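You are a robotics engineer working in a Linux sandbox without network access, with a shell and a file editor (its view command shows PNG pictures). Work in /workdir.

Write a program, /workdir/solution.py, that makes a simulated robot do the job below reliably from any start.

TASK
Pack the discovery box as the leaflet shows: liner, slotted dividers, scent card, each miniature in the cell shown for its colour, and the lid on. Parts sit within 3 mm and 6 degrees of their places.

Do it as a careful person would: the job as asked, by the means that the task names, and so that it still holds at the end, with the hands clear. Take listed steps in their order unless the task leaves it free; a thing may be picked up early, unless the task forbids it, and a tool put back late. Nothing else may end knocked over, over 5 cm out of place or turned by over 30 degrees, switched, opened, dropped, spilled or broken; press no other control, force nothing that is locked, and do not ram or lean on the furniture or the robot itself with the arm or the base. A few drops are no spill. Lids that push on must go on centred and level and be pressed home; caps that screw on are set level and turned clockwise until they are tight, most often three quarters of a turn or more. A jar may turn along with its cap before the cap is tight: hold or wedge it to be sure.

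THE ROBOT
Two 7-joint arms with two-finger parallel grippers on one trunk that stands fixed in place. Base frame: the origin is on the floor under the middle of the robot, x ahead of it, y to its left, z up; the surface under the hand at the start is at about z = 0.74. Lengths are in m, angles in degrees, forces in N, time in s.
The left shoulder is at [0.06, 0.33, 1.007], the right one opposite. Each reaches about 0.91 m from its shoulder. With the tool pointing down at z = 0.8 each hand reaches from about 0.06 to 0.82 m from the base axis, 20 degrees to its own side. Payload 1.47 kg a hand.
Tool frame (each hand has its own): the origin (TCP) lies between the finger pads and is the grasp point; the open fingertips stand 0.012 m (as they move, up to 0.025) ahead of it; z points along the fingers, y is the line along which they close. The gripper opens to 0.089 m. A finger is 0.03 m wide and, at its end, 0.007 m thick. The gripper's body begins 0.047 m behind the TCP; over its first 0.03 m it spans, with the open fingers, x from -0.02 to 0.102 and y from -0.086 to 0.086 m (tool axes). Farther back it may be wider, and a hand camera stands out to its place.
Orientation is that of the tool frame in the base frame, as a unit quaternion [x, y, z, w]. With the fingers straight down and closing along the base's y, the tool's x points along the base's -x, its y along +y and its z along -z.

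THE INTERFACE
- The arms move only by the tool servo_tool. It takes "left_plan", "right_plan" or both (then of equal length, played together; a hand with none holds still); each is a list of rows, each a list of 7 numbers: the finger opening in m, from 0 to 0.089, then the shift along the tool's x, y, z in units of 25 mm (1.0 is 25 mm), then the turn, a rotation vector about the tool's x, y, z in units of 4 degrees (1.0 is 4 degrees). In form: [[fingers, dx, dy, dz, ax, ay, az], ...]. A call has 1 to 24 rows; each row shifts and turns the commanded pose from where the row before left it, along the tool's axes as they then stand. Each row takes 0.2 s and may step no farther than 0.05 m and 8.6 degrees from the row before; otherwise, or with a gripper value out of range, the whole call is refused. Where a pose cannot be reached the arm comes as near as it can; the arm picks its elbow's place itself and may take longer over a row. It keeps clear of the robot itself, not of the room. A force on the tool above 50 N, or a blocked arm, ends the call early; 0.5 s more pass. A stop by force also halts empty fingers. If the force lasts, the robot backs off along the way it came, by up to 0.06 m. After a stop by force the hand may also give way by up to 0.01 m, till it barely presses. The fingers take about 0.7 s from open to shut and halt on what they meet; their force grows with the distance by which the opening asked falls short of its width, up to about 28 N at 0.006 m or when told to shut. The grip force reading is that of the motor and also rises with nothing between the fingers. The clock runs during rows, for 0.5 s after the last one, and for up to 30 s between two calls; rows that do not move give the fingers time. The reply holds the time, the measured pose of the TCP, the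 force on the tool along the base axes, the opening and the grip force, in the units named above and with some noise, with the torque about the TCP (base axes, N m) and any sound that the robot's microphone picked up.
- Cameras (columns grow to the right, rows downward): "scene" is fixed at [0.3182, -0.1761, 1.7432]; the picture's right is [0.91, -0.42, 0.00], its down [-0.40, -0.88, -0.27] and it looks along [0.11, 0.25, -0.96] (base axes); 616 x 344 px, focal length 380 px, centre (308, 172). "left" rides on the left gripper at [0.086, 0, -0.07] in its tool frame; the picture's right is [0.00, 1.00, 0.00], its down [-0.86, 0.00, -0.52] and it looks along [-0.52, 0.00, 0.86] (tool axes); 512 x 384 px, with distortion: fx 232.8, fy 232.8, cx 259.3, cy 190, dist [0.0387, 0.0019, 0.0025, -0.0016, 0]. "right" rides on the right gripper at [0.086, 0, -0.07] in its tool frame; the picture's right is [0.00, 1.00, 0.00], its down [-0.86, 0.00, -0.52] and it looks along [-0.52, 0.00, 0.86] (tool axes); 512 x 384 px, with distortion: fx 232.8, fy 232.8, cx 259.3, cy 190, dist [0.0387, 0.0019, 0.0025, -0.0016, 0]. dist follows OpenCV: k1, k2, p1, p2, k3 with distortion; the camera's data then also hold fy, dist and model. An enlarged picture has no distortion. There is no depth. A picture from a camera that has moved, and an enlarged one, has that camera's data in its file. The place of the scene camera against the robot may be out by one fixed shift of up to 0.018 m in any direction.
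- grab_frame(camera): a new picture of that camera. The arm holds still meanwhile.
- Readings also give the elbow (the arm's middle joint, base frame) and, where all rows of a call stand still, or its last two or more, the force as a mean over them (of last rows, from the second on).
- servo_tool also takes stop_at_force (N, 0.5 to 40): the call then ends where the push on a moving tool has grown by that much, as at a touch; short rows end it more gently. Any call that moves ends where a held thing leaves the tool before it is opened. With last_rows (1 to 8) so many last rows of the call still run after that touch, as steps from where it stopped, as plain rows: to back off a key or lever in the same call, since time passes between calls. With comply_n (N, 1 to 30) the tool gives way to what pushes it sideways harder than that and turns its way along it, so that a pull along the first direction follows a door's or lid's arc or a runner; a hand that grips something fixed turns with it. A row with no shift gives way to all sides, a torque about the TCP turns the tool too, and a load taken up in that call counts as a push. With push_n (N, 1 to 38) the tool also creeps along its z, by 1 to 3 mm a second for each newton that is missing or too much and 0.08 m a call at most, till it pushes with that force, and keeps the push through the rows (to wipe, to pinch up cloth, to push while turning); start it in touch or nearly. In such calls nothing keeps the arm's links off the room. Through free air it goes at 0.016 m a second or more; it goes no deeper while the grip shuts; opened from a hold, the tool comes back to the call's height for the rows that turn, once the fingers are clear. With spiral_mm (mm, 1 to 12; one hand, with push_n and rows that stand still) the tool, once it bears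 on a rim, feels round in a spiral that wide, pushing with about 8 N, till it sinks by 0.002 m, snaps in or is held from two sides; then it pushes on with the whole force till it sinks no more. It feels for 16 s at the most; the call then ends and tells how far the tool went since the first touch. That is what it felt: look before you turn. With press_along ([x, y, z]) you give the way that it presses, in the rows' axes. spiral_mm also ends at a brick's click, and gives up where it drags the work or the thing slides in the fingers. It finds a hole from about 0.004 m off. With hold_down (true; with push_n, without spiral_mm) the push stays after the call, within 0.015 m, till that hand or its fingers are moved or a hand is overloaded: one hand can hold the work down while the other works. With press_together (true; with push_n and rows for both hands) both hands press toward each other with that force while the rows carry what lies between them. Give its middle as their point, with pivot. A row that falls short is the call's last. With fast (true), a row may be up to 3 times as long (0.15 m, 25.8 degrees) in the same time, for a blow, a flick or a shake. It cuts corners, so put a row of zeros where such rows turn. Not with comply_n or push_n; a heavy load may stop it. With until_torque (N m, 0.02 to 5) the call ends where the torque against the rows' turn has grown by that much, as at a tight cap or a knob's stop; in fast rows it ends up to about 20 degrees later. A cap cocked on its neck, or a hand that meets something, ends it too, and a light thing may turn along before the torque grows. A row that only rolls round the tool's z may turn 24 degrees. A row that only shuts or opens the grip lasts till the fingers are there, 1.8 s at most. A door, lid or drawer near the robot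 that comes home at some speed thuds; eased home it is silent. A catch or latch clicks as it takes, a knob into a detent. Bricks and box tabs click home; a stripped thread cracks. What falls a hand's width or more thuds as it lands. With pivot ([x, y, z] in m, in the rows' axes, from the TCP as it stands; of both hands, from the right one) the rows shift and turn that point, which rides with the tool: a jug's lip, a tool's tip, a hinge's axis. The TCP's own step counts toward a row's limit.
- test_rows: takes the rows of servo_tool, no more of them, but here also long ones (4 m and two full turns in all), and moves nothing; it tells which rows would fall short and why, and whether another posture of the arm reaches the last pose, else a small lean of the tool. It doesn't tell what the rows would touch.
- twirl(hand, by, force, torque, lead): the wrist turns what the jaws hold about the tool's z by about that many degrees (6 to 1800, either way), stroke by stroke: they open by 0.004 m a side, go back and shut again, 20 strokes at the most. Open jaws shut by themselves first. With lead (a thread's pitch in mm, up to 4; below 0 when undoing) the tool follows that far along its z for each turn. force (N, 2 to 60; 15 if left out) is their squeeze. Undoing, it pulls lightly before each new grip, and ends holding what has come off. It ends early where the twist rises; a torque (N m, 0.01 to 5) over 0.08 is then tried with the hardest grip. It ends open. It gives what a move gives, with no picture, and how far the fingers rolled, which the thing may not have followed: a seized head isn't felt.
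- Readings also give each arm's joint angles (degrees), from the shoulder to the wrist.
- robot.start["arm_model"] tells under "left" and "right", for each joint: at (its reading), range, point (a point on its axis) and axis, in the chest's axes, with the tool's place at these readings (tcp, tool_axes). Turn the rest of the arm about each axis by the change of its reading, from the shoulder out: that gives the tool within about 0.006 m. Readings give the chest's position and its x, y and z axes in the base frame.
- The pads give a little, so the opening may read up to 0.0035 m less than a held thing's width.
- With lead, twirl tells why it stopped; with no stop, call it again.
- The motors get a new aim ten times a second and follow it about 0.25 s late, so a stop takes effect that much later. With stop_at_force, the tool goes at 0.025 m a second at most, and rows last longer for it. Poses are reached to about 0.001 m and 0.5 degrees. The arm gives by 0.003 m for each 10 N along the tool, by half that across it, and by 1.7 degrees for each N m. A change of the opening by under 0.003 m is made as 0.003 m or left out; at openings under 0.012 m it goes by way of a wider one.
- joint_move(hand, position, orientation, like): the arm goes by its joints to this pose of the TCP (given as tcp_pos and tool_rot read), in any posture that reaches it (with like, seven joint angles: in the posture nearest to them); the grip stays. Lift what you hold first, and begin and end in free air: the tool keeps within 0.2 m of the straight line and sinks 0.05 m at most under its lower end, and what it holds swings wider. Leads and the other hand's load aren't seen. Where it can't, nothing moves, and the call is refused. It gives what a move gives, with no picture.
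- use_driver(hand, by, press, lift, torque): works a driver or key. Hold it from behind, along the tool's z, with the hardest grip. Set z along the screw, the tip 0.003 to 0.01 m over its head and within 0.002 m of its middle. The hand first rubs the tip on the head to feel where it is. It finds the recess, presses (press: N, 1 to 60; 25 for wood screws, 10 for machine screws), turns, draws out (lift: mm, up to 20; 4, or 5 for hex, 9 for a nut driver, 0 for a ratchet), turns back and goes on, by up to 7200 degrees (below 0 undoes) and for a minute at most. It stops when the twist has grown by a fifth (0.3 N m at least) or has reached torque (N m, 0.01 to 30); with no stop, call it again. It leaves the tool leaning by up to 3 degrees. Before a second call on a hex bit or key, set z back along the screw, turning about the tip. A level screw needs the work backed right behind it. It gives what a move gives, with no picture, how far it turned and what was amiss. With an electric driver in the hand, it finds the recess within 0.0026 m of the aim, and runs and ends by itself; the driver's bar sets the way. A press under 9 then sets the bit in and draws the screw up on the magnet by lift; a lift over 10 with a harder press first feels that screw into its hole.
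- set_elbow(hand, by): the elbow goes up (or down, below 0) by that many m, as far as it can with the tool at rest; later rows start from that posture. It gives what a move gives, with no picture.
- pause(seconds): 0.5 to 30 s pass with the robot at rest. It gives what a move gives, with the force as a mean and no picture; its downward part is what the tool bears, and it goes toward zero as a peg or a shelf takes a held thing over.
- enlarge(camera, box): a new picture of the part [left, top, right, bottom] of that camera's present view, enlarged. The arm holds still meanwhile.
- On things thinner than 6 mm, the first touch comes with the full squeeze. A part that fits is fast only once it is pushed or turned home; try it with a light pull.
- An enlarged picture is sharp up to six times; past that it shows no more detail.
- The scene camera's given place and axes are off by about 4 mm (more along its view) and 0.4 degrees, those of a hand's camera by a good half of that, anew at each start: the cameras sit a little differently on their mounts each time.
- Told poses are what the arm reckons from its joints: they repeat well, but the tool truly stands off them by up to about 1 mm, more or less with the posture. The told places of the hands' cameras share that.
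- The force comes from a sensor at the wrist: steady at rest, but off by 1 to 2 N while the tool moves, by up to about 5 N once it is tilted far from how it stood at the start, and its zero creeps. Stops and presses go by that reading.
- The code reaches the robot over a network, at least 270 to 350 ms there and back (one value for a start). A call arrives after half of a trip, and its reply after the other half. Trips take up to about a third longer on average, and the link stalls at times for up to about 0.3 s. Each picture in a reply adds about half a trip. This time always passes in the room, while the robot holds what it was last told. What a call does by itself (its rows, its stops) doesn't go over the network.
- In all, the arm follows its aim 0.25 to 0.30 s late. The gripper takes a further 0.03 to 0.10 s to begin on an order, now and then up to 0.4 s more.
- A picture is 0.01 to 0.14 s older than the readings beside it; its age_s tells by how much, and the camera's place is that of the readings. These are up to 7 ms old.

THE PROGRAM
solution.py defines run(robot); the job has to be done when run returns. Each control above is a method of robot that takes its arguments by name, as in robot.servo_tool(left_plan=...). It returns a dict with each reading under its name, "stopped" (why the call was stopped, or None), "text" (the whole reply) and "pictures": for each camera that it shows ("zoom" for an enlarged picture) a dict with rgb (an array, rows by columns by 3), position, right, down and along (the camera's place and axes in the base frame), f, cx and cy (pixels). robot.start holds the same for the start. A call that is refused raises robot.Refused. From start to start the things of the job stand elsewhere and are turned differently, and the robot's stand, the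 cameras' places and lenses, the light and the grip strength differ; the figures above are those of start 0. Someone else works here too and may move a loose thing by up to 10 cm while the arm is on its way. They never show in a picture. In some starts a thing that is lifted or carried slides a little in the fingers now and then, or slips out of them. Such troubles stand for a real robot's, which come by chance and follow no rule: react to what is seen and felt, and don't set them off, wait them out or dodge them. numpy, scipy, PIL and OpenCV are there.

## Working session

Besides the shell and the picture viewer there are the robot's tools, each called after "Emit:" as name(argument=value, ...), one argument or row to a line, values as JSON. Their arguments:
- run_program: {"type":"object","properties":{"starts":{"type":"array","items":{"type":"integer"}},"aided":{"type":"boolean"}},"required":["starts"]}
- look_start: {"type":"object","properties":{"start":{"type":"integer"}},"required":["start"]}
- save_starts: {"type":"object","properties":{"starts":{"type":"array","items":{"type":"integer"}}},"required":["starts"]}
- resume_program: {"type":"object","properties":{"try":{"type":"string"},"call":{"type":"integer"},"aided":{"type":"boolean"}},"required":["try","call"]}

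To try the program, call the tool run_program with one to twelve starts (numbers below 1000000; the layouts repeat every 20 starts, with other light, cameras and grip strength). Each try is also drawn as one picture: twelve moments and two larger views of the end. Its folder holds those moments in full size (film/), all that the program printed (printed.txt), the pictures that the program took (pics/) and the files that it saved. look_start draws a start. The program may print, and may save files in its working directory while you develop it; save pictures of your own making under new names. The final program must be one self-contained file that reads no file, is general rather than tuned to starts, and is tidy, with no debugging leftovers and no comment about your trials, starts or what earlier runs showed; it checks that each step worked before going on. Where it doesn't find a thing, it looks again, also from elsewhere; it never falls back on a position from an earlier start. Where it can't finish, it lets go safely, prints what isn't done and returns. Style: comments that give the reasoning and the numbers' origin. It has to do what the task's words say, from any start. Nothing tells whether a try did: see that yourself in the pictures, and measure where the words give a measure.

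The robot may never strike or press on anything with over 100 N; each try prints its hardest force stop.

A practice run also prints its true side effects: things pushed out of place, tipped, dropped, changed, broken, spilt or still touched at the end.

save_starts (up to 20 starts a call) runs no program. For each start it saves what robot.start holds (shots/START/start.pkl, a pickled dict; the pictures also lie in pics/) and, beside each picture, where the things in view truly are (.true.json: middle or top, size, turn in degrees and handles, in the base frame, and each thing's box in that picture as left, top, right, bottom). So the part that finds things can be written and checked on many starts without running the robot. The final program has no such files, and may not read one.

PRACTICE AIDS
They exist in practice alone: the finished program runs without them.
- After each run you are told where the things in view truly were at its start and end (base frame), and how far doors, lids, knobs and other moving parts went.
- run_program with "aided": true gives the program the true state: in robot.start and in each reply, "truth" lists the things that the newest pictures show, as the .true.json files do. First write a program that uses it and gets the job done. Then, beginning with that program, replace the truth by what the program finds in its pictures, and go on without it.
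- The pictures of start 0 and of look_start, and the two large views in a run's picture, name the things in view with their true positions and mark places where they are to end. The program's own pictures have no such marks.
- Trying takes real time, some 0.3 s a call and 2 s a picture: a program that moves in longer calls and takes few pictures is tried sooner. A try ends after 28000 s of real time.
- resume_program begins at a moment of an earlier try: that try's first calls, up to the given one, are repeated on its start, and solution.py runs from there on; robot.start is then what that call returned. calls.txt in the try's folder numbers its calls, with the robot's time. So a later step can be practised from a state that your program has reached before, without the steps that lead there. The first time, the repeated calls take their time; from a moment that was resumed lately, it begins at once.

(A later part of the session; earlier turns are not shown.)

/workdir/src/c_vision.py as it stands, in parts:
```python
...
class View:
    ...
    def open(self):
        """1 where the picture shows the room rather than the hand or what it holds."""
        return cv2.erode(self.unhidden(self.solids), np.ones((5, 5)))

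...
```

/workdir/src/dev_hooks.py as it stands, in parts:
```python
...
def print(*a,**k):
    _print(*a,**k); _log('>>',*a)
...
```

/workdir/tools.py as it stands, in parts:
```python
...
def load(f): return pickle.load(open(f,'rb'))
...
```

View /workdir/v/a.png

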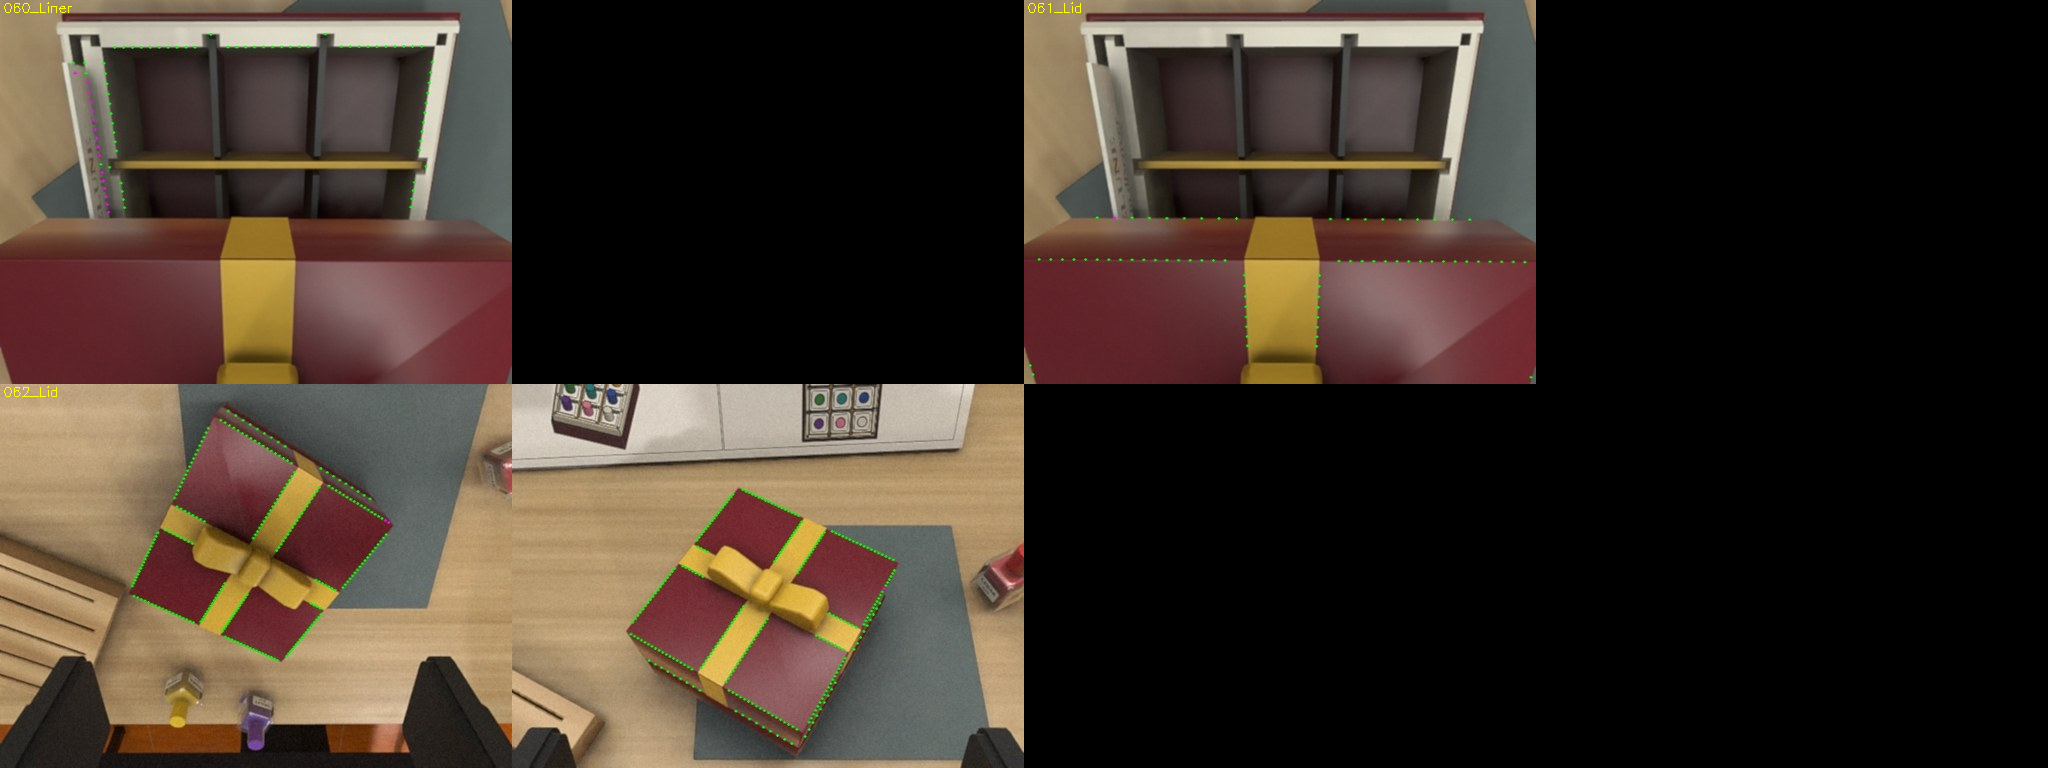

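```bash
cd /workdir && awk '/pack second yellow/{f=1} f' runs/023_start319/log.txt | grep -v "spot\|joint_move" | sed 's/  */ /g' | cut -c1-135 | head -56; grep -n "class Liner" -A42 src/b_shapes.py;  grep -n "class Plate" -A75 src/b_shapes.py
```

```text
pack second yellow divider c308
locate rack c308
 fit061 Rack m=0.99 n=189 [396.3 314.1 742.3 yaw -78.0 tilt 0.2] d=[-1.38, 0.49, 1.27, 0.05, -0.14, -0.2] 
 fit062 Plate m=0.98 n=92 [425.3 320.2 754.3 yaw -78.0 tilt 0.4] d=[0.07, -0.21, -0.04, -0.37, -0.03, -0.0] 
 plan left span 2 tool [425.6 320.4 804.7 yaw 102.0 tilt 0.4] effort 0.2 place None 0s
pick left second yellow divider c311 j=[-45, -22, 46, 143, 19, 55, -13] [423.8 313.4 905.3 yaw -180.0 tilt 0.1]
 feel l 834>805 short=0.0 err=[0.1, -0.4, 0.1] dF=[-0.1, 0.3, 0.1] gap=10.8 c313
 feel l 805>825 short=0.0 err=[-0.1, 0.2, -0.1] dF=[0.2, 0.0, -0.4] gap=1.9 c315
DROP second yellow divider at [364.1 132.3 894.2 yaw -139.4 tilt 0.8] k=26/30
>> Trouble: the second yellow divider slipped out of the fingers.
locate_fallen second yellow divider c320
examine_fallen second yellow divider c320
 loose063 Plate m=0.93 n=133 [371.0 138.4 768.1 yaw -140.5 tilt 20.3] d=[0.0, -0.0, 0.0, -0.0, 0.0, 0.0] merit 0.97 mid [366. 135. 785.
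 TRUE [([0.387, 0.107, 0.764], 41.0, 1), ([0.366, 0.133, 0.788], 41.0, 19)]
 plan left span 2 tool [371.7 139.5 822.4 yaw -140.5 tilt 20.3] effort 0.1 place None 0s
pick left second yellow divider c327 j=[-23, -20, 56, 143, 21, 51, -43] [372.4 120.0 884.0 yaw 119.7 tilt 0.2]
 feel l 855>822 short=0.0 err=[0.7, 0.5, 0.3] dF=[-0.3, -0.1, -0.8] gap=10.3 c330
 feel l 822>842 short=0.0 err=[0.7, 0.9, 0.8] dF=[0.1, 0.1, -0.1] gap=1.9 c332
line_up left c332 j=[-38, -54, 83, 150, 49, 47, 45] [372.4 140.4 843.2 yaw -140.3 tilt 20.1]
 fit064 Liner m=1.00 n=180 [375.7 119.7 746.3 yaw -50.7 tilt 1.1] d=[-0.6, -1.17, -0.13, 0.16, -0.09, -1.53] 
 fit065 Plate m=0.89 n=95 [365.4 131.1 813.7 yaw -139.3 tilt 0.8] d=[-1.92, 0.75, -0.94, -0.03, -0.52, 0.15] 
 feel l 839>830 short=4.0 err=[1.2, -0.6, 4.0] dF=[0.0, 0.3, 1.5] gap=1.9 c339
 feel l 834>840 short=0.0 err=[0.0, 0.2, -0.6] dF=[0.4, -0.2, -1.5] gap=1.9 c340
line_up left c340 j=[-50, -36, 80, 145, 46, 52, 34] [382.7 147.0 839.5 yaw -140.7 tilt 1.0]
 fit066 Liner m=0.97 n=187 [375.4 119.9 746.4 yaw -50.8 tilt 1.1] d=[-0.33, -0.17, 0.13, 0.01, 0.01, -0.06] 
 fit067 Plate m=1.00 n=82 [364.3 133.0 811.5 yaw -140.7 tilt 1.4] d=[-0.15, -0.35, -0.17, 0.03, 0.04, -0.07] 
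 fit068 Plate m=1.00 n=82 [450.0 217.7 822.0 yaw -140.6 tilt 1.2] d=[-0.21, -0.54, -0.1, 0.03, -0.18, -0.12] 
 fit069 Plate m=1.00 n=82 [450.1 217.5 821.8 yaw -140.4 tilt 1.2] d=[-0.32, -0.4, 0.06, 0.04, -0.17, -0.35] 
 feel l 839>830 short=3.6 err=[0.2, -0.1, 3.6] dF=[-0.9, -0.1, 1.3] gap=1.9 c349
 feel l 834>840 short=0.0 err=[-0.1, 0.5, -0.5] dF=[0.8, 0.1, -1.9] gap=1.9 c350
line_up left c350 j=[-49, -36, 79, 146, 46, 51, 35] [381.7 147.7 839.6 yaw -141.0 tilt 1.6]
 fit070 Liner m=1.00 n=182 [375.4 119.9 746.6 yaw -50.8 tilt 1.0] d=[0.02, 0.09, 0.1, -0.07, 0.04, -0.1] 
 fit071 Plate m=1.00 n=82 [365.1 133.1 811.6 yaw -140.6 tilt 1.1] d=[0.03, 0.16, -0.1, -0.01, 0.11, 0.04] 
 fit072 Plate m=0.93 n=82 [450.4 217.7 821.4 yaw -140.6 tilt 1.3] d=[0.07, -0.03, -0.05, 0.06, 0.2, -0.01] 
 fit073 Plate m=0.93 n=82 [450.4 217.7 821.8 yaw -140.6 tilt 0.8] d=[0.38, -0.03, -0.21, 0.05, -0.46, -0.04] 
 feel l 839>830 short=3.7 err=[0.4, -0.1, 3.7] dF=[-0.4, -0.5, 1.6] gap=1.9 c359
 feel l 834>840 short=0.0 err=[-0.2, 0.3, -0.3] dF=[-0.1, 0.4, -1.7] gap=1.9 c360
line_up left c360 j=[-49, -34, 79, 145, 45, 50, 36] [382.5 146.9 839.9 yaw -140.9 tilt 1.2]
 fit074 Liner m=1.00 n=181 [375.6 120.0 746.4 yaw -50.9 tilt 1.0] d=[0.04, 0.15, -0.13, -0.04, 0.07, -0.03] 
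 fit075 Plate m=1.00 n=82 [365.3 132.7 811.5 yaw -140.9 tilt 0.9] d=[0.27, -0.01, 0.23, -0.02, -0.03, 0.0] 
 fit076 Plate m=0.93 n=82 [450.1 217.7 822.5 yaw -140.9 tilt 0.9] d=[0.3, 0.11, 0.05, -0.0, 0.02, 0.03] 
 fit077 Plate m=0.93 n=84 [450.3 217.9 823.2 yaw -140.9 tilt 0.8] d=[0.65, 0.09, -0.53, 0.0, -0.11, 0.07] 
 feel l 839>830 short=3.9 err=[0.6, 0.0, 3.9] dF=[0.0, 0.2, 1.4] gap=1.9 c369
 feel l 834>840 short=0.0 err=[-0.4, 0.1, -1.0] dF=[-0.2, -0.2, -1.4] gap=1.9 c370
line_up left c370 j=[-48, -34, 79, 146, 44, 50, 36] [381.4 148.0 839.1 yaw -140.9 tilt 1.2]
 fit078 Liner m=0.97 n=187 [375.7 119.8 746.5 yaw -50.9 tilt 1.0] d=[0.23, -0.0, 0.04, 0.03, -0.01, -0.07] 
 fit079 Plate m=1.00 n=82 [363.8 133.0 811.4 yaw -140.9 tilt 0.9] d=[0.18, -0.17, 0.01, 0.03, 0.0, -0.03] 
 fit080 Plate m=1.00 n=82 [449.2 218.2 821.9 yaw -140.8 tilt 0.6] d=[0.05, 0.2, 0.07, -0.01, -0.22, 0.06] 
 fit081 Plate m=1.00 n=82 [449.2 218.3 822.1 yaw -141.0 tilt 0.5] d=[0.11, 0.15, -0.06, 0.0, -0.29, 0.17] 
 feel l 840>830 short=3.6 err=[0.4, -0.1, 3.6] dF=[-0.3, 0.4, 0.9] gap=1.9 c379
 feel l 834>840 short=0.0 err=[-0.4, 0.6, -0.6] dF=[0.2, -0.3, -0.5] gap=1.9 c380
line_up left c380 j=[-48, -33, 79, 146, 43, 49, 37] [382.3 148.1 839.6 yaw -140.7 tilt 1.6]
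 fit082 Liner m=0.97 n=187 [375.8 119.8 746.6 yaw -51.0 tilt 1.0] d=[-0.0, 0.08, 0.16, 0.03, 0.03, -0.0] 
 fit083 Plate m=1.00 n=82 [364.2 132.4 811.4 yaw -140.9 tilt 1.0] d=[-0.12, -0.06, -0.01, -0.0, 0.09, -0.02] 
 fit084 Plate m=0.95 n=95 [449.9 217.1 821.8 yaw -140.9 tilt 0.9] d=[-0.13, 0.17, -0.14, 0.0, -0.03, -0.06] 
 fit085 Plate m=0.95 n=95 [450.1 217.1 822.2 yaw -140.7 tilt 0.9] d=[0.08, 0.27, -0.5, -0.0, -0.18, -0.27] 
119:class Liner(Shape):
120-    """Origin under the middle of the nine cells; the card's pocket is on the +y side."""
121-    height, inner, groove_end, pitch, width = 40.0, 48.5, 51.5, 33.0, 6.0
122-    pocket = (54.2, 57.5)
123-    offset = 2.9  # from the cells' middle to the middle of the outer walls
124-    extent = block((-54.5, 54.5), (-54.5, 60.3), (0, 40))
125-    solids = walls((-54.2, 54.2, -54.2, 60), (-48.8, 48.8, -48.8, 48.8), 39.7)
126-    pattern = [(1.2, "white", 41, square_ring(50, 55)), (-0.7, "white", 41, square_ring(0, 35)),
127-               (-0.5, "white", 41, square_ring(62, 70))]
128-    guesses, symmetry, colours = (0, 90, 180, 270), 1, ["white"]
129-    mouth, peek, wide = Box.height - Box.floor, (-40, 0, 0), True
130-
131-    def outline(self, eye):
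132-        top, inner = self.height, self.inner
133-
134-        def side(k, eye):
135-            edges = []
136-            for a, b in ((-46, -20), (-13, 13), (20, 46)):
137-                edges += edge((a, inner, top), (b, inner, top), Y, "light")
138-            for x in (-self.pitch / 2, self.pitch / 2):
139-                edges += edge((x - 1, self.groove_end, top), (x + 1, self.groove_end, top), Y, "light")
140-                if eye[1] < 0 and abs(eye[0] - x) < -0.6 * eye[1]:
141-                    for s in (-1, 1):
142-                        edges += edge((x + 1.4 * s, inner, 5), (x + 1.4 * s, inner, 34), s * X,
143-                                      "light", step=5)
144-            if k == 0:
145-                for y, inward in zip(self.pocket, (-Y, Y)):
146-                    edges += edge((-46, y, top), (46, y, top), inward, "light")
147-            return edges
148-        return four_sides(eye, side)
149-
150-    def grips(self, lean):
151-        """By the middle of a plain wall, 11 deep: the liner stands 13 out of the box."""
152-        return [upright(yaw=wall) @ self.pinch((0, -self.groove_end, self.height - 11), yaw)
153-                for wall in (-90, 0, 90) for yaw in (0, 180)]
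154-
155-
156-CELLS = [(x * Liner.pitch, y * Liner.pitch) for y in (1, 0, -1) for x in (-1, 0, 1)]
157-
158-
159-class Plate(Shape):
160-    """A divider or the card, standing on edge along x. A divider is `slotted` from above (1) or
161-    from below (-1)."""
159:class Plate(Shape):
160-    """A divider or the card, standing on edge along x. A divider is `slotted` from above (1) or
161-    from below (-1)."""
162-    depth = 10.0  # of the grip
163-    guesses, least_upright = (0,), 0.0
164-
165-    def __init__(self, length, width, height, colour, channel, slotted=0, peek=(0, 0, 0)):
166-        self.length, self.width, self.height = length, width, height
167-        self.colour, self.channel, self.slotted, self.peek = colour, channel, slotted, peek
168-        self.extent = block((-length / 2, length / 2), (-width / 2, width / 2), (0, height))
169-        self.solids = [self.extent + [[0.3], [-0.3]]]
170-        self.colours = ["charcoal" if colour == "black" else colour]
171-        self.upside_down = pose((0, 0, height), (180, 0, 0))
172-
173-    @cached_property
174-    def marks(self):
175-        """Its colour all over its face, and another one 4 beyond its edges."""
176-        def grid(margin):
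177-            x, z = np.meshgrid(np.linspace(-1, 1, 13) * (self.length / 2 + margin),
178-                               np.linspace(-margin, self.height + margin, 5))
179-            return np.dstack([x, 0 * x, z])
180-        rim = np.vstack([grid(4)[[0, -1]].reshape(-1, 3), grid(4)[:, [0, -1]].reshape(-1, 3)])
181-        return [(1, *self.colours, grid(-2.5).reshape(-1, 3)), (-0.7, *self.colours, rim)]
182-
183-    def outline(self, eye):
184-        low, high = self.extent
185-        middle = (low + high) / 2
186-        edges = []
187-        for axis in range(3):
188-            i, j = [k for k in range(3) if k != axis]
189-            for si, sj in itertools.product((0, 1), repeat=2):
190-                start = middle.copy()
191-                start[i], start[j] = self.extent[si, i], self.extent[sj, j]
192-                outward, end = np.sign(start - middle), start.copy()
193-                facing = ((eye - start) * outward > 0).sum()
194-                if axis != 1 and facing == 1:
195-                    start[axis], end[axis] = low[axis] + 1.5, high[axis] - 1.5
196-                    edges += edge(start, end, -outward, self.channel, step=1.5)
197-                elif axis == 1 and facing and abs(eye[1]) < 15:
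198-                    # Seen edge-on, only these short edges tell where it ends, so they count often.
199-                    start[1], end[1] = -0.1, 0.1
200-                    look = (self.channel, 1) if facing == 1 else ("any", 0)
201-                    edges += 12 * edge(start, end, -outward, *look)
202-        return [e for e in edges if abs(abs(e[0]) - Liner.pitch / 2) > 3.5]
203-
204-    def grips(self, lean, offsets=(0,)):
205-        return [self.pinch((x, 0, self.height - self.depth), yaw) for x in offsets for yaw in (0, 180)]
206-
207-    def fallen_grips(self):
208-        """By its faces from all round; a divider, which is stiff, also across its long edges near
209-        one end, with the camera on that side so that it sees the rest."""
210-        grips = self.grips(0, (-20, 0, 20))
211-        end, top = self.length / 2 - 10, self.height - 9
212-        places = [(end, top, 45), (end, top, 70), (end, self.height / 2, 90), (end, 9, 110),
213-                  (end, 9, 135), (end, 9, 160), (20, 10, 180), (0, 10, 180)]
214-        for (x, z, lean), side, turn in itertools.product(places, (0, 180), (0, 180)):
215-            grips.append(upright(yaw=side) @ self.pinch((x, 0, z), 0, lean) @ upright(yaw=turn))
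216-        for x, side, face, tilt, lean in itertools.product(
217-                (38, 22) if self.slotted else (), (0, 180), (-90, 90), (-20, 0, 20), (-25, 0, 25)):
218-            over = pose((x, 0, self.height / 2), (face + tilt, 0, 0))
219-            grips.append(upright(yaw=side) @ over @ tool_down((0, 0, 2), 180, lean)
220-                         @ pose((0, 0, -finger_tip(self.height))))
221-        return grips
222-
223-    def span(self, grip):
224-        return self.width if abs(grip[1, 1]) > 0.7 else self.height
225-
226-    def beyond(self, grip):
227-        """Across its edges, the fingers feel on down to what it lies on."""
228-        return 0 if self.span(grip) == self.width else 4 + self.height / 2 * abs(grip[1, 1])
229-
230-    def suits(self, grip):
231-        """Whether it can be set into its seat by this grip."""
232-        return grip[2, 2] < -0.95 and abs(grip[0, 3]) < 28
233-
234-    def stop_short(self, grip):
```

```bash
cd /workdir && awk '/pack second yellow/{f=1} /pack scent/{f=0} f' runs/023_start319/log.txt | grep -v "spot\|joint_move" | sed 's/  */ /g' | cut -c1-135 | tail -24; python3 - <<'E'
import pickle,cv2,numpy as np
ims=[]
for n,k in (('066_Liner',0),('068_Plate',0),('068_Plate',1),('063_Plate',0),('063_Plate',1),('063_Plate',2)):
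  d=pickle.load(open(f'/workdir/runs/023_start319/fits/{n}.pkl','rb'))
  ims.append(cv2.resize(cv2.imdecode(d['views'][k]['rgb'],1)[:,:,::-1],(683,512),interpolation=cv2.INTER_CUBIC))
cv2.imwrite('v/a.png',np.vstack([np.hstack(ims[:3]),np.hstack(ims[3:])]))
E
sed -n 234,262p src/b_shapes.py
```

```text
line_up left c478 j=[-44, -27, 76, 147, 36, 44, 42] [382.8 147.8 839.7 yaw -141.6 tilt 2.2]
 fit120 Liner m=0.97 n=187 [376.0 119.9 746.8 yaw -51.3 tilt 1.0] d=[-0.04, -0.38, 0.27, -0.09, -0.05, -0.06] 
 fit121 Plate m=0.96 n=95 [365.1 132.4 811.8 yaw -141.3 tilt 0.9] d=[-0.53, 0.31, -0.25, 0.07, -0.01, -0.02] 
 fit122 Plate m=0.77 n=82 [450.8 218.0 822.5 yaw -141.3 tilt 1.3] d=[-0.33, -0.1, -0.22, 0.01, 0.41, -0.02] 
 fit123 Plate m=0.76 n=82 [450.6 217.9 821.9 yaw -141.3 tilt 1.5] d=[-0.65, -0.08, 0.33, 0.01, 0.64, -0.08] 
 feel l 839>830 short=3.8 err=[0.6, -0.4, 3.8] dF=[-0.6, -0.3, 1.6] gap=1.9 c487
 feel l 834>840 short=0.0 err=[-0.2, 0.3, -0.9] dF=[0.7, 0.0, -2.3] gap=1.9 c488
line_up left c488 j=[-44, -26, 76, 147, 35, 45, 42] [382.1 146.6 839.0 yaw -141.5 tilt 1.6]
 fit124 Liner m=0.97 n=186 [376.3 120.0 746.4 yaw -51.4 tilt 1.0] d=[0.09, 0.26, -0.4, -0.0, 0.07, -0.06] 
 fit125 Plate m=1.00 n=96 [365.4 133.2 811.9 yaw -141.4 tilt 0.8] d=[0.34, 0.56, 0.27, -0.02, -0.5, 0.06] 
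 fit126 Plate m=0.93 n=92 [451.0 218.2 821.8 yaw -141.3 tilt 0.7] d=[0.38, 0.29, 0.26, -0.01, -0.53, -0.02] 
 fit127 Plate m=1.00 n=84 [451.1 218.5 822.6 yaw -141.5 tilt 0.7] d=[0.77, 0.18, -0.4, -0.02, -0.76, 0.19] 
 feel l 838>829 short=4.3 err=[0.7, 0.1, 4.3] dF=[-0.2, 0.1, 1.0] gap=1.9 c497
 feel l 834>839 short=0.0 err=[-0.2, -0.1, -0.2] dF=[0.4, -0.2, -1.1] gap=1.9 c498
line_up left c498 j=[-45, -26, 76, 146, 34, 44, 43] [384.1 146.5 839.0 yaw -141.5 tilt 2.3]
 fit128 Liner m=0.97 n=187 [376.5 119.9 746.6 yaw -51.4 tilt 1.0] d=[0.27, 0.11, 0.15, 0.04, -0.01, -0.01] 
 fit129 Plate m=0.99 n=96 [365.4 132.9 812.1 yaw -141.5 tilt 0.8] d=[0.12, 0.34, -0.03, -0.0, 0.12, 0.01] 
 fit130 Plate m=1.00 n=84 [450.6 218.4 821.4 yaw -141.5 tilt 0.9] d=[0.07, -0.06, -0.04, 0.02, 0.17, -0.03] 
 fit131 Plate m=1.00 n=84 [450.7 218.4 821.5 yaw -141.4 tilt 0.9] d=[0.15, -0.03, -0.18, 0.02, 0.14, -0.09] 
 feel l 838>829 short=0.0 err=[0.3, -0.2, 1.0] dF=[0.4, -0.1, 0.1] gap=1.9 c507
 feel l 829>807 short=0.0 err=[0.3, -0.6, 0.4] dF=[-0.5, -0.2, -0.2] gap=1.9 c508
 fit132 Liner m=1.00 n=146 [376.2 120.2 746.5 yaw -51.6 tilt 1.0] d=[-0.4, -0.05, -0.06, -0.02, 0.0, -0.18] 
press left second yellow divider c511 j=[-43, -26, 76, 147, 34, 43, 44] [380.8 146.3 837.9 yaw -141.5 tilt 2.5]
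 feel l 827>801 short=4.8 err=[0.8, -0.7, 4.8] dF=[-0.4, 0.0, 1.6] gap=0.0 c513
    def stop_short(self, grip):
        """The fingers do not fit between the black dividers, so they let a yellow one go as far
        above home as they reach down it."""
        tips = apply(grip, [(x, 0, finger_tip(self.width)) for x in (-15, 15)])
        return self.height - tips[:, 2].min() if self.slotted < 0 else 0


BLACK_DIVIDER = Plate(102, 2, 36, "black", "black", slotted=1)
YELLOW_DIVIDER = Plate(102, 2, 36, "gold", "yellow", slotted=-1)
# It would not show against the white wall that it goes into, so it is measured beside it.
CARD = Plate(85, 1, 58, "white", "light", peek=(0, 20, 0))


class Rack(Shape):
    """A wooden block on a wooden table: it is known by the plates that still stand in it."""
    extent = block((-63, 63), (-78, 78), (0, 22))
    slots = (-60, -30, 0, 30, 60)
    turns, guesses, symmetry = range(0, 360, 4), (0,), 1

    def __init__(self, stock):
        self.stock = stock

    @property
    def plates(self):
        return [(thing.shape, thing.local) for thing in self.stock
                if getattr(thing.carrier, "shape", None) is self]

    @property
    def solids(self):
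```

View /workdir/v/a.png

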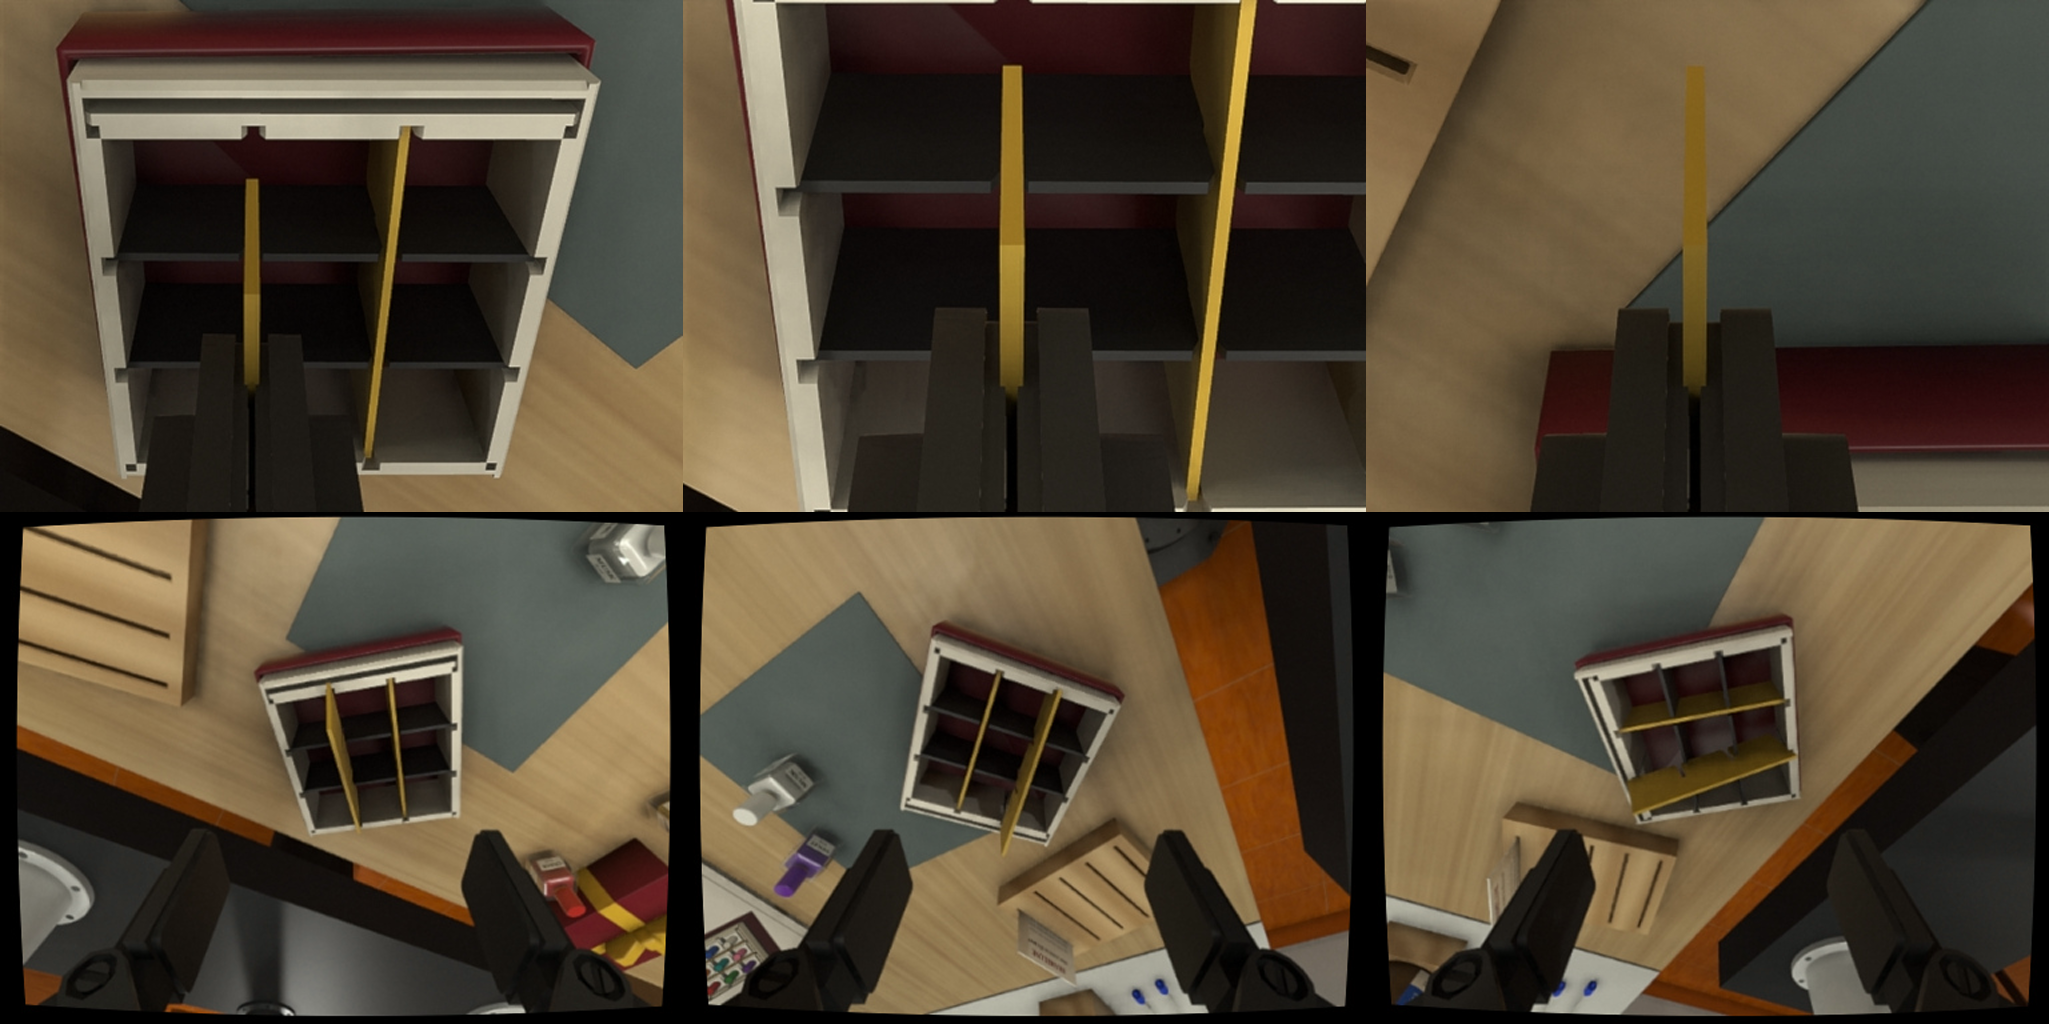

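```bash
cd /workdir && cat > t29.py <<'E'
import pickle,glob,sys,numpy as np
run=sys.argv[1]; lo,hi=int(sys.argv[2]),int(sys.argv[3]); last=-9
for f in sorted(glob.glob(f'runs/{run}/fits/*_Plate.pkl')):
    n=int(f.split('/')[-1][:3])
    if not lo<=n<=hi: continue
    d=pickle.load(open(f,'rb')); T=d['result']
    if T[2,3]<790: continue
    mid=T[:3,3]+18*T[:3,2]
    c=[t for t in d['truth'] if 'divider' in t['name'] and t['centre'][2]>0.8]
    if not c: continue
    t=c[0]; e=T[:3,:3].T@(mid-1000*np.array(t['centre']))
    tool=d['views'][-1]['solids'][0][0]; L=np.linalg.inv(tool)@T
    print(n,f"m={d['matched']:.2f}",'err',e.round(1),'tilt est',round(np.degrees(np.arccos(T[2,2])),1),'true',t['tilt'],'local',(L[:3,3]).round(1),round(np.degrees(np.arcsin(L[0,2])),1))
E
python3 t29.py 023_start316 26 62; python3 t29.py 023_start319 64 80;  python3 t29.py 023_start318 42 58
```

```text
26 m=0.91 err [ 0.4 -0.   0.1] tilt est 1.0 true 1 local [ 0.  -0.  49.8] 0.0
28 m=0.85 err [0.4 1.  1.2] tilt est 1.1 true 1 local [-0.1 -0.8 49.8] 0.2
29 m=0.54 err [-0.2  1.7  1.3] tilt est 1.1 true 1 local [-0.1 -0.7 49.9] 0.3
30 m=0.53 err [-0.2  1.2  1.3] tilt est 1.0 true 1 local [-0.1 -0.2 49.9] 0.3
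32 m=0.94 err [0.2 0.  1. ] tilt est 1.2 true 1 local [ 0.  -0.5 49.7] -0.1
34 m=0.85 err [-0.3  0.4  0.3] tilt est 1.3 true 1 local [-0.2 -0.7 49.6] 0.1
35 m=0.70 err [0.1 0.  6.3] tilt est 1.2 true 2 local [-0.3 -0.4 49.8] 0.1
36 m=0.68 err [-0.1 -0.   5.5] tilt est 1.2 true 2 local [-0.5 -0.4 50.7] -0.0
38 m=0.74 err [2.1 0.6 6.6] tilt est 1.6 true 1 local [ 1.3 -0.5 50.1] -0.3
39 m=0.85 err [1.3 0.2 6.2] tilt est 1.7 true 1 local [ 0.7 -0.5 50.7] 2.0
40 m=0.85 err [1.3 0.3 6.4] tilt est 1.8 true 1 local [ 0.7 -0.5 50.5] 2.1
42 m=0.86 err [1.2 0.6 5.3] tilt est 1.2 true 2 local [ 0.3 -1.  50.6] 2.0
43 m=0.87 err [1.7 0.6 5.7] tilt est 1.3 true 2 local [ 0.4 -1.1 50.7] 2.0
44 m=0.87 err [1.5 0.7 4.8] tilt est 1.3 true 2 local [ 0.2 -1.1 51.6] 1.8
46 m=0.90 err [1.3 0.8 5.3] tilt est 0.8 true 1 local [ 0.8 -1.3 50.9] 2.7
47 m=0.59 err [2.7 1.8 5.8] tilt est 0.8 true 1 local [ 0.7 -1.5 51. ] 2.8
48 m=0.59 err [2.  1.8 6.7] tilt est 1.5 true 1 local [-0.2 -1.5 50.1] 4.2
50 m=0.90 err [1.8 1.2 5.5] tilt est 1.4 true 1 local [ 0.3 -0.7 50.8] 2.8
51 m=0.61 err [1.6 0.9 5.7] tilt est 1.2 true 1 local [ 0.1 -0.6 50.8] 2.8
52 m=0.77 err [1.3 1.  4.7] tilt est 1.3 true 1 local [-0.1 -0.8 51.8] 2.7
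54 m=0.90 err [1.3 1.  5.2] tilt est 1.3 true 1 local [-0.5 -1.3 51.7] 2.8
55 m=0.86 err [0.2 1.3 4.4] tilt est 1.1 true 1 local [-0.5 -1.3 51.8] 2.9
56 m=0.87 err [0.1 1.2 3.9] tilt est 1.0 true 1 local [-0.7 -1.3 52.4] 3.1
58 m=0.98 err [1.4 1.1 4. ] tilt est 2.0 true 2 local [ 0.1 -1.2 51.9] 2.6
59 m=0.63 err [0.7 1.1 4.4] tilt est 1.7 true 2 local [ 0.1 -0.9 52. ] 2.6
60 m=0.66 err [0.7 1.3 4.1] tilt est 1.8 true 2 local [ 0.1 -1.  52.3] 2.5
62 m=0.99 err [1.  1.7 4. ] tilt est 1.5 true 1 local [-0.4 -1.3 51.9] 2.8
65 m=0.89 err [ 1.7  0.8 -3.3] tilt est 0.8 true 2 local [-23.1   0.7  49.5] 0.3
67 m=1.00 err [ 2.   0.7 -2.5] tilt est 1.4 true 1 local [-23.2   0.4  49.3] 0.3
68 m=1.00 err [ 1.8 -0.1 -2. ] tilt est 1.2 true 1 local [-23.4   0.2  49.3] 0.5
69 m=1.00 err [ 1.9  0.2 -2.2] tilt est 1.2 true 1 local [-23.5   0.4  49.5] 0.5
71 m=1.00 err [ 2.3  0.7 -2.4] tilt est 1.1 true 1 local [-23.3   0.4  49.3] 0.4
72 m=0.93 err [ 1.6  0.4 -2.6] tilt est 1.3 true 1 local [-23.2   0.1  49.4] 0.3
73 m=0.93 err [ 1.4  0.4 -2.2] tilt est 0.8 true 1 local [-23.2   0.2  48.9] 1.0
75 m=1.00 err [ 1.6  0.4 -2.5] tilt est 0.9 true 1 local [-22.9   0.1  49.6] 0.3
76 m=0.93 err [ 1.7  0.2 -2.5] tilt est 0.9 true 1 local [-22.9   0.2  49.4] 0.3
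77 m=0.93 err [ 1.4  0.2 -1.8] tilt est 0.8 true 1 local [-22.6   0.2  48.8] 0.4
79 m=1.00 err [ 1.8 -0.1 -2.5] tilt est 0.9 true 1 local [-22.7   0.1  49.4] 0.3
80 m=1.00 err [ 1.9  0.8 -2.1] tilt est 0.6 true 1 local [-23.    0.4  49.4] 0.5
43 m=0.87 err [-0.9 -0.6 -0.2] tilt est 1.2 true 2 local [-20.9   0.7  51.2] 1.0
44 m=0.81 err [-1.5  0.  -0.1] tilt est 1.2 true 2 local [-20.8   1.   51.3] 0.9
45 m=0.80 err [-0.5  0.4 -0.9] tilt est 10.2 true 2 local [-16.6   0.7  52. ] -9.1
47 m=0.79 err [-0.9 -1.2 -0.1] tilt est 2.9 true 2 local [-20.4   1.2  51.1] -0.7
48 m=0.83 err [-1.  -0.4 -0.1] tilt est 2.7 true 2 local [-20.7   0.8  50.9] -0.5
49 m=0.82 err [-0.9 -0.6  0.2] tilt est 2.7 true 2 local [-20.6   1.   50.7] -0.5
51 m=0.88 err [-0.1 -0.6 -0.2] tilt est 1.0 true 1 local [-20.9   1.   51.1] 1.0
52 m=0.86 err [-1.5 -0.7 -0.1] tilt est 1.2 true 1 local [-20.7   0.9  50.9] -0.6
53 m=0.81 err [-1.1 -0.7 -0.4] tilt est 1.8 true 1 local [-20.2   1.   51.2] -1.2
55 m=0.93 err [-0.5 -0.6  0.1] tilt est 1.8 true 1 local [-20.2   0.9  51. ] -1.1
56 m=0.84 err [-0.9 -0.8  0.9] tilt est 1.7 true 1 local [-20.3   0.7  51. ] -1.1
57 m=0.95 err [-0.4 -1.3  0.3] tilt est 7.0 true 1 local [-18.    1.2  51.5] -6.5
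```

```bash
cd /workdir && cat > t30.py <<'E'
import pickle,glob,sys,numpy as np
MID=dict(Plate=None,Miniature=28,Liner=20,Lid=None)
for run in sorted(sum([glob.glob(f'runs/{p}*') for p in sys.argv[1:]],[])):
    out=[];n0=0;errs=[]
    for f in sorted(glob.glob(f'{run}/fits/*.pkl')):
        kind=f[:-4].split('_')[-1]; n=int(f.split('/')[-1][:3])
        if kind not in MID: continue
        d=pickle.load(open(f,'rb')); T=d['result']
        if T[2,3]<800 or not d.get('truth') or d['spread'] is None: continue
        h=MID[kind] or (28 if kind=='Lid' else 18 if d['attrs']['length']>100 else 29)
        mid=T[:3,3]+h*T[:3,2]+(2.9*T[:3,1] if kind=='Liner' else 0)
        t=min(d['truth'],key=lambda t:np.linalg.norm(1000*np.array(t['centre'])-mid))
        e=T[:3,:3].T@(mid-1000*np.array(t['centre']))
        if np.linalg.norm(e)>30: continue
        n0+=1; errs.append(e)
        dz=(T[2,3]-d['guess'][2,3])
        if abs(e[2])>2.2 or abs(dz)>2.2: out.append(f"{n}{kind[:3]}:m{d['matched']:.2f},dz{dz:.0f},e{e[2]:.0f}")
    if n0: print(run,n0,' '.join(out)[:260])
E
python3 t30.py 0; grep -n "^def fit" -A62 src/c_vision.py | sed -n 1,75p
```

```text
runs/014_start140 19 
runs/014_start141 16 31Pla:m0.97,dz0,e2 36Pla:m0.97,dz-0,e3 38Pla:m0.98,dz0,e2
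runs/014_start142 10 
runs/014_start152 19 
runs/017_start305 13 10Lin:m0.58,dz1,e8 11Lin:m0.61,dz-7,e-1 13Lin:m0.91,dz-0,e7 14Lin:m0.59,dz-0,e7 15Lin:m0.75,dz-6,e1 21Pla:m0.92,dz1,e2 27Pla:m0.87,dz-0,e2 28Pla:m0.86,dz1,e4 35Pla:m0.88,dz0,e2
runs/017_start308 2 
runs/017_start313 1 
runs/017_start314 1 
runs/017_start315 2 
runs/017_start316 7 26Pla:m1.00,dz0,e3 29Pla:m0.97,dz-0,e2
runs/017_start317 5 
runs/023_start310 9 20Pla:m0.99,dz-0,e2 27Pla:m0.93,dz-0,e4 29Pla:m0.87,dz0,e4 30Pla:m0.99,dz-1,e3 31Pla:m0.99,dz-1,e3 36Pla:m0.99,dz-0,e3
runs/023_start313 16 30Pla:m0.98,dz2,e-0
runs/023_start314 15 
runs/023_start316 129 35Pla:m0.70,dz-0,e6 36Pla:m0.68,dz-1,e5 38Pla:m0.74,dz-0,e7 39Pla:m0.85,dz-1,e6 40Pla:m0.85,dz-1,e6 42Pla:m0.86,dz0,e5 43Pla:m0.87,dz-0,e6 44Pla:m0.87,dz-1,e5 46Pla:m0.90,dz-0,e5 47Pla:m0.59,dz-0,e6 48Pla:m0.59,dz1,e7 50Pla:m0.90,dz0,e6 51Pla:m0.61,dz0,e6 52Pl
runs/023_start318 30 20Pla:m0.85,dz-1,e-2
runs/023_start319 81 33Pla:m0.98,dz3,e-0 65Pla:m0.89,dz1,e-3 67Pla:m1.00,dz0,e-3 71Pla:m1.00,dz0,e-2 72Pla:m0.93,dz-0,e-3 75Pla:m1.00,dz-0,e-3 76Pla:m0.93,dz-0,e-2 79Pla:m1.00,dz-0,e-3 83Pla:m1.00,dz-0,e-3 84Pla:m0.95,dz0,e-2 88Pla:m0.89,dz-0,e-2 89Pla:m0.96,dz-0,e-2 91Pla:m1.00,d
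255:def fit(views, shape, guess, spread, pivot=None, thorough=True):
256-    """Fit a shape's outline to the views. `spread` is how far (one sigma, in shift and turn about
257-    `pivot`) the true pose may be from the guess."""
258-    spread = np.array(spread, float)
259-    pivot = guess if pivot is None else pivot
260-    best = refine(views, shape, search_grid(views, shape, guess, pivot, spread), guess, spread, pivot)
261-    # A rim has two edges, and a side may have caught on the wrong one: shake it loose.
262-    for shake in np.vstack([np.diag(spread), -np.diag(spread)]) * 2:
263-        if thorough and best.matched < 0.95:
264-            other = refine(views, shape, moved_about(pivot, shake) @ best.pose, guess, spread, pivot)
265-            best = other if other.merit > best.merit + 0.02 else best
266-    return best
267-
268-
269:def fit_turned(views, shape, guesses, spread, pivot=None):
270-    """The best fit from several guesses."""
271-    rough = max((fit(views, shape, guess, spread, pivot, thorough=False) for guess in guesses),
272-                key=lambda result: result.merit)
273-    return fit(views, shape, rough.pose, spread, pivot)
274-
275-
276:def fit_mount(views, shape, guess):
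277-    """The offset of the camera that took the views of a thing on the table or the mat, and the
278-    thing's place; None if they disagree. Each view alone puts the thing off by that offset,
279-    turned as the camera was."""
280-    alone = [fit([view], shape, guess, (3, 3, 3, 1, 1, 1.5)) for view in views]
281-    good = [(view, result.pose) for view, result in zip(views, alone) if result.matched > 0.8]
282-    if len(good) < 4:
283-        return None
284-    # Least squares for the place and the offset; each equation is divided by its sigma.
285-    rows = [np.hstack([np.eye(3), -view.pose[:3, :3]]) for view, _ in good]
286-    rows = np.vstack(rows + [np.eye(6)[3:] / 3.5, np.eye(6)[2:3] / 0.7])
287-    values = np.concatenate([T[:3, 3] for _, T in good] + [np.zeros(3), [(TABLE + 1) / 0.7]])
288-    solution = np.linalg.lstsq(rows, values, rcond=None)[0]
289-    if np.abs(rows @ solution - values)[:-4].max() > 2:
290-        return None
291-    return pose(solution[3:]), upright(*solution[:3], yaw_of(good[0][1]))
292-
293-
294-def colour_blobs(views, colour, points):
295-    """For a solid grid of points 3 apart, how well the views agree on a small blob of a colour."""
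296-    shares, seen = [], 0
297-    flat = points.reshape(len(points), -1, 3)
298-    for view in views:
299-        open_ = view.sample(view.open, flat)
300-        shares.append(open_ * view.sample(likeness(view.hsv, colour), flat) + 0.3 * (1 - open_))
301-        seen += open_
302-    hull = (np.prod(shares, 0) ** (2 / len(views)) * (seen > 1.5)).reshape(points.shape[:3])
303-    return ndimage.gaussian_filter(hull, 2.5) - 1.5 * ndimage.gaussian_filter(hull, 8)
304-
305-
306-def cap_shows(views, colour, T):
307-    """From 0 to 1, how well the two best views show a colour where the cap of a miniature at T
308-    would be; glare or the card may spoil a third."""
309-    points = apply(T, [list(itertools.product((-3, 3), (-3, 3), (48, 54)))])
310-    shares = [view.sample(likeness(view.hsv, colour, True), points).mean() for view in views]
311-    return sum(sorted(shares)[-2:]) / 2
312-
313-
314-class Patch:
315-    """The colours that a view shows round a point, at 2 mm a pixel."""
316-    grid = np.dstack(np.meshgrid(*2 * [np.arange(-40, 41)]))
317-
318-    def __init__(self, view, point, colour):
319-        self.toward = unit(view.eye - point)
320-        right = unit(np.cross(self.toward, view.pose[:3, 1]))
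321-        self.axes = np.column_stack([right, np.cross(self.toward, right)]) / 2
322-        points = point + self.grid @ (4 * self.axes.T)
323-        self.open = view.sample(view.open, points)
324-        self.layers = [self.open * view.sample(likeness(view.hsv, c, True), points)
325-                       for c in (colour, "white")]
326-
327-    def scores(self, shape, R, shifts):
328-        """How well the shape, turned by R and with its middle so shifted, explains the patch."""
329-        masks = np.zeros((3, 49, 49), np.float32)  # its colour, white, and all of it
```

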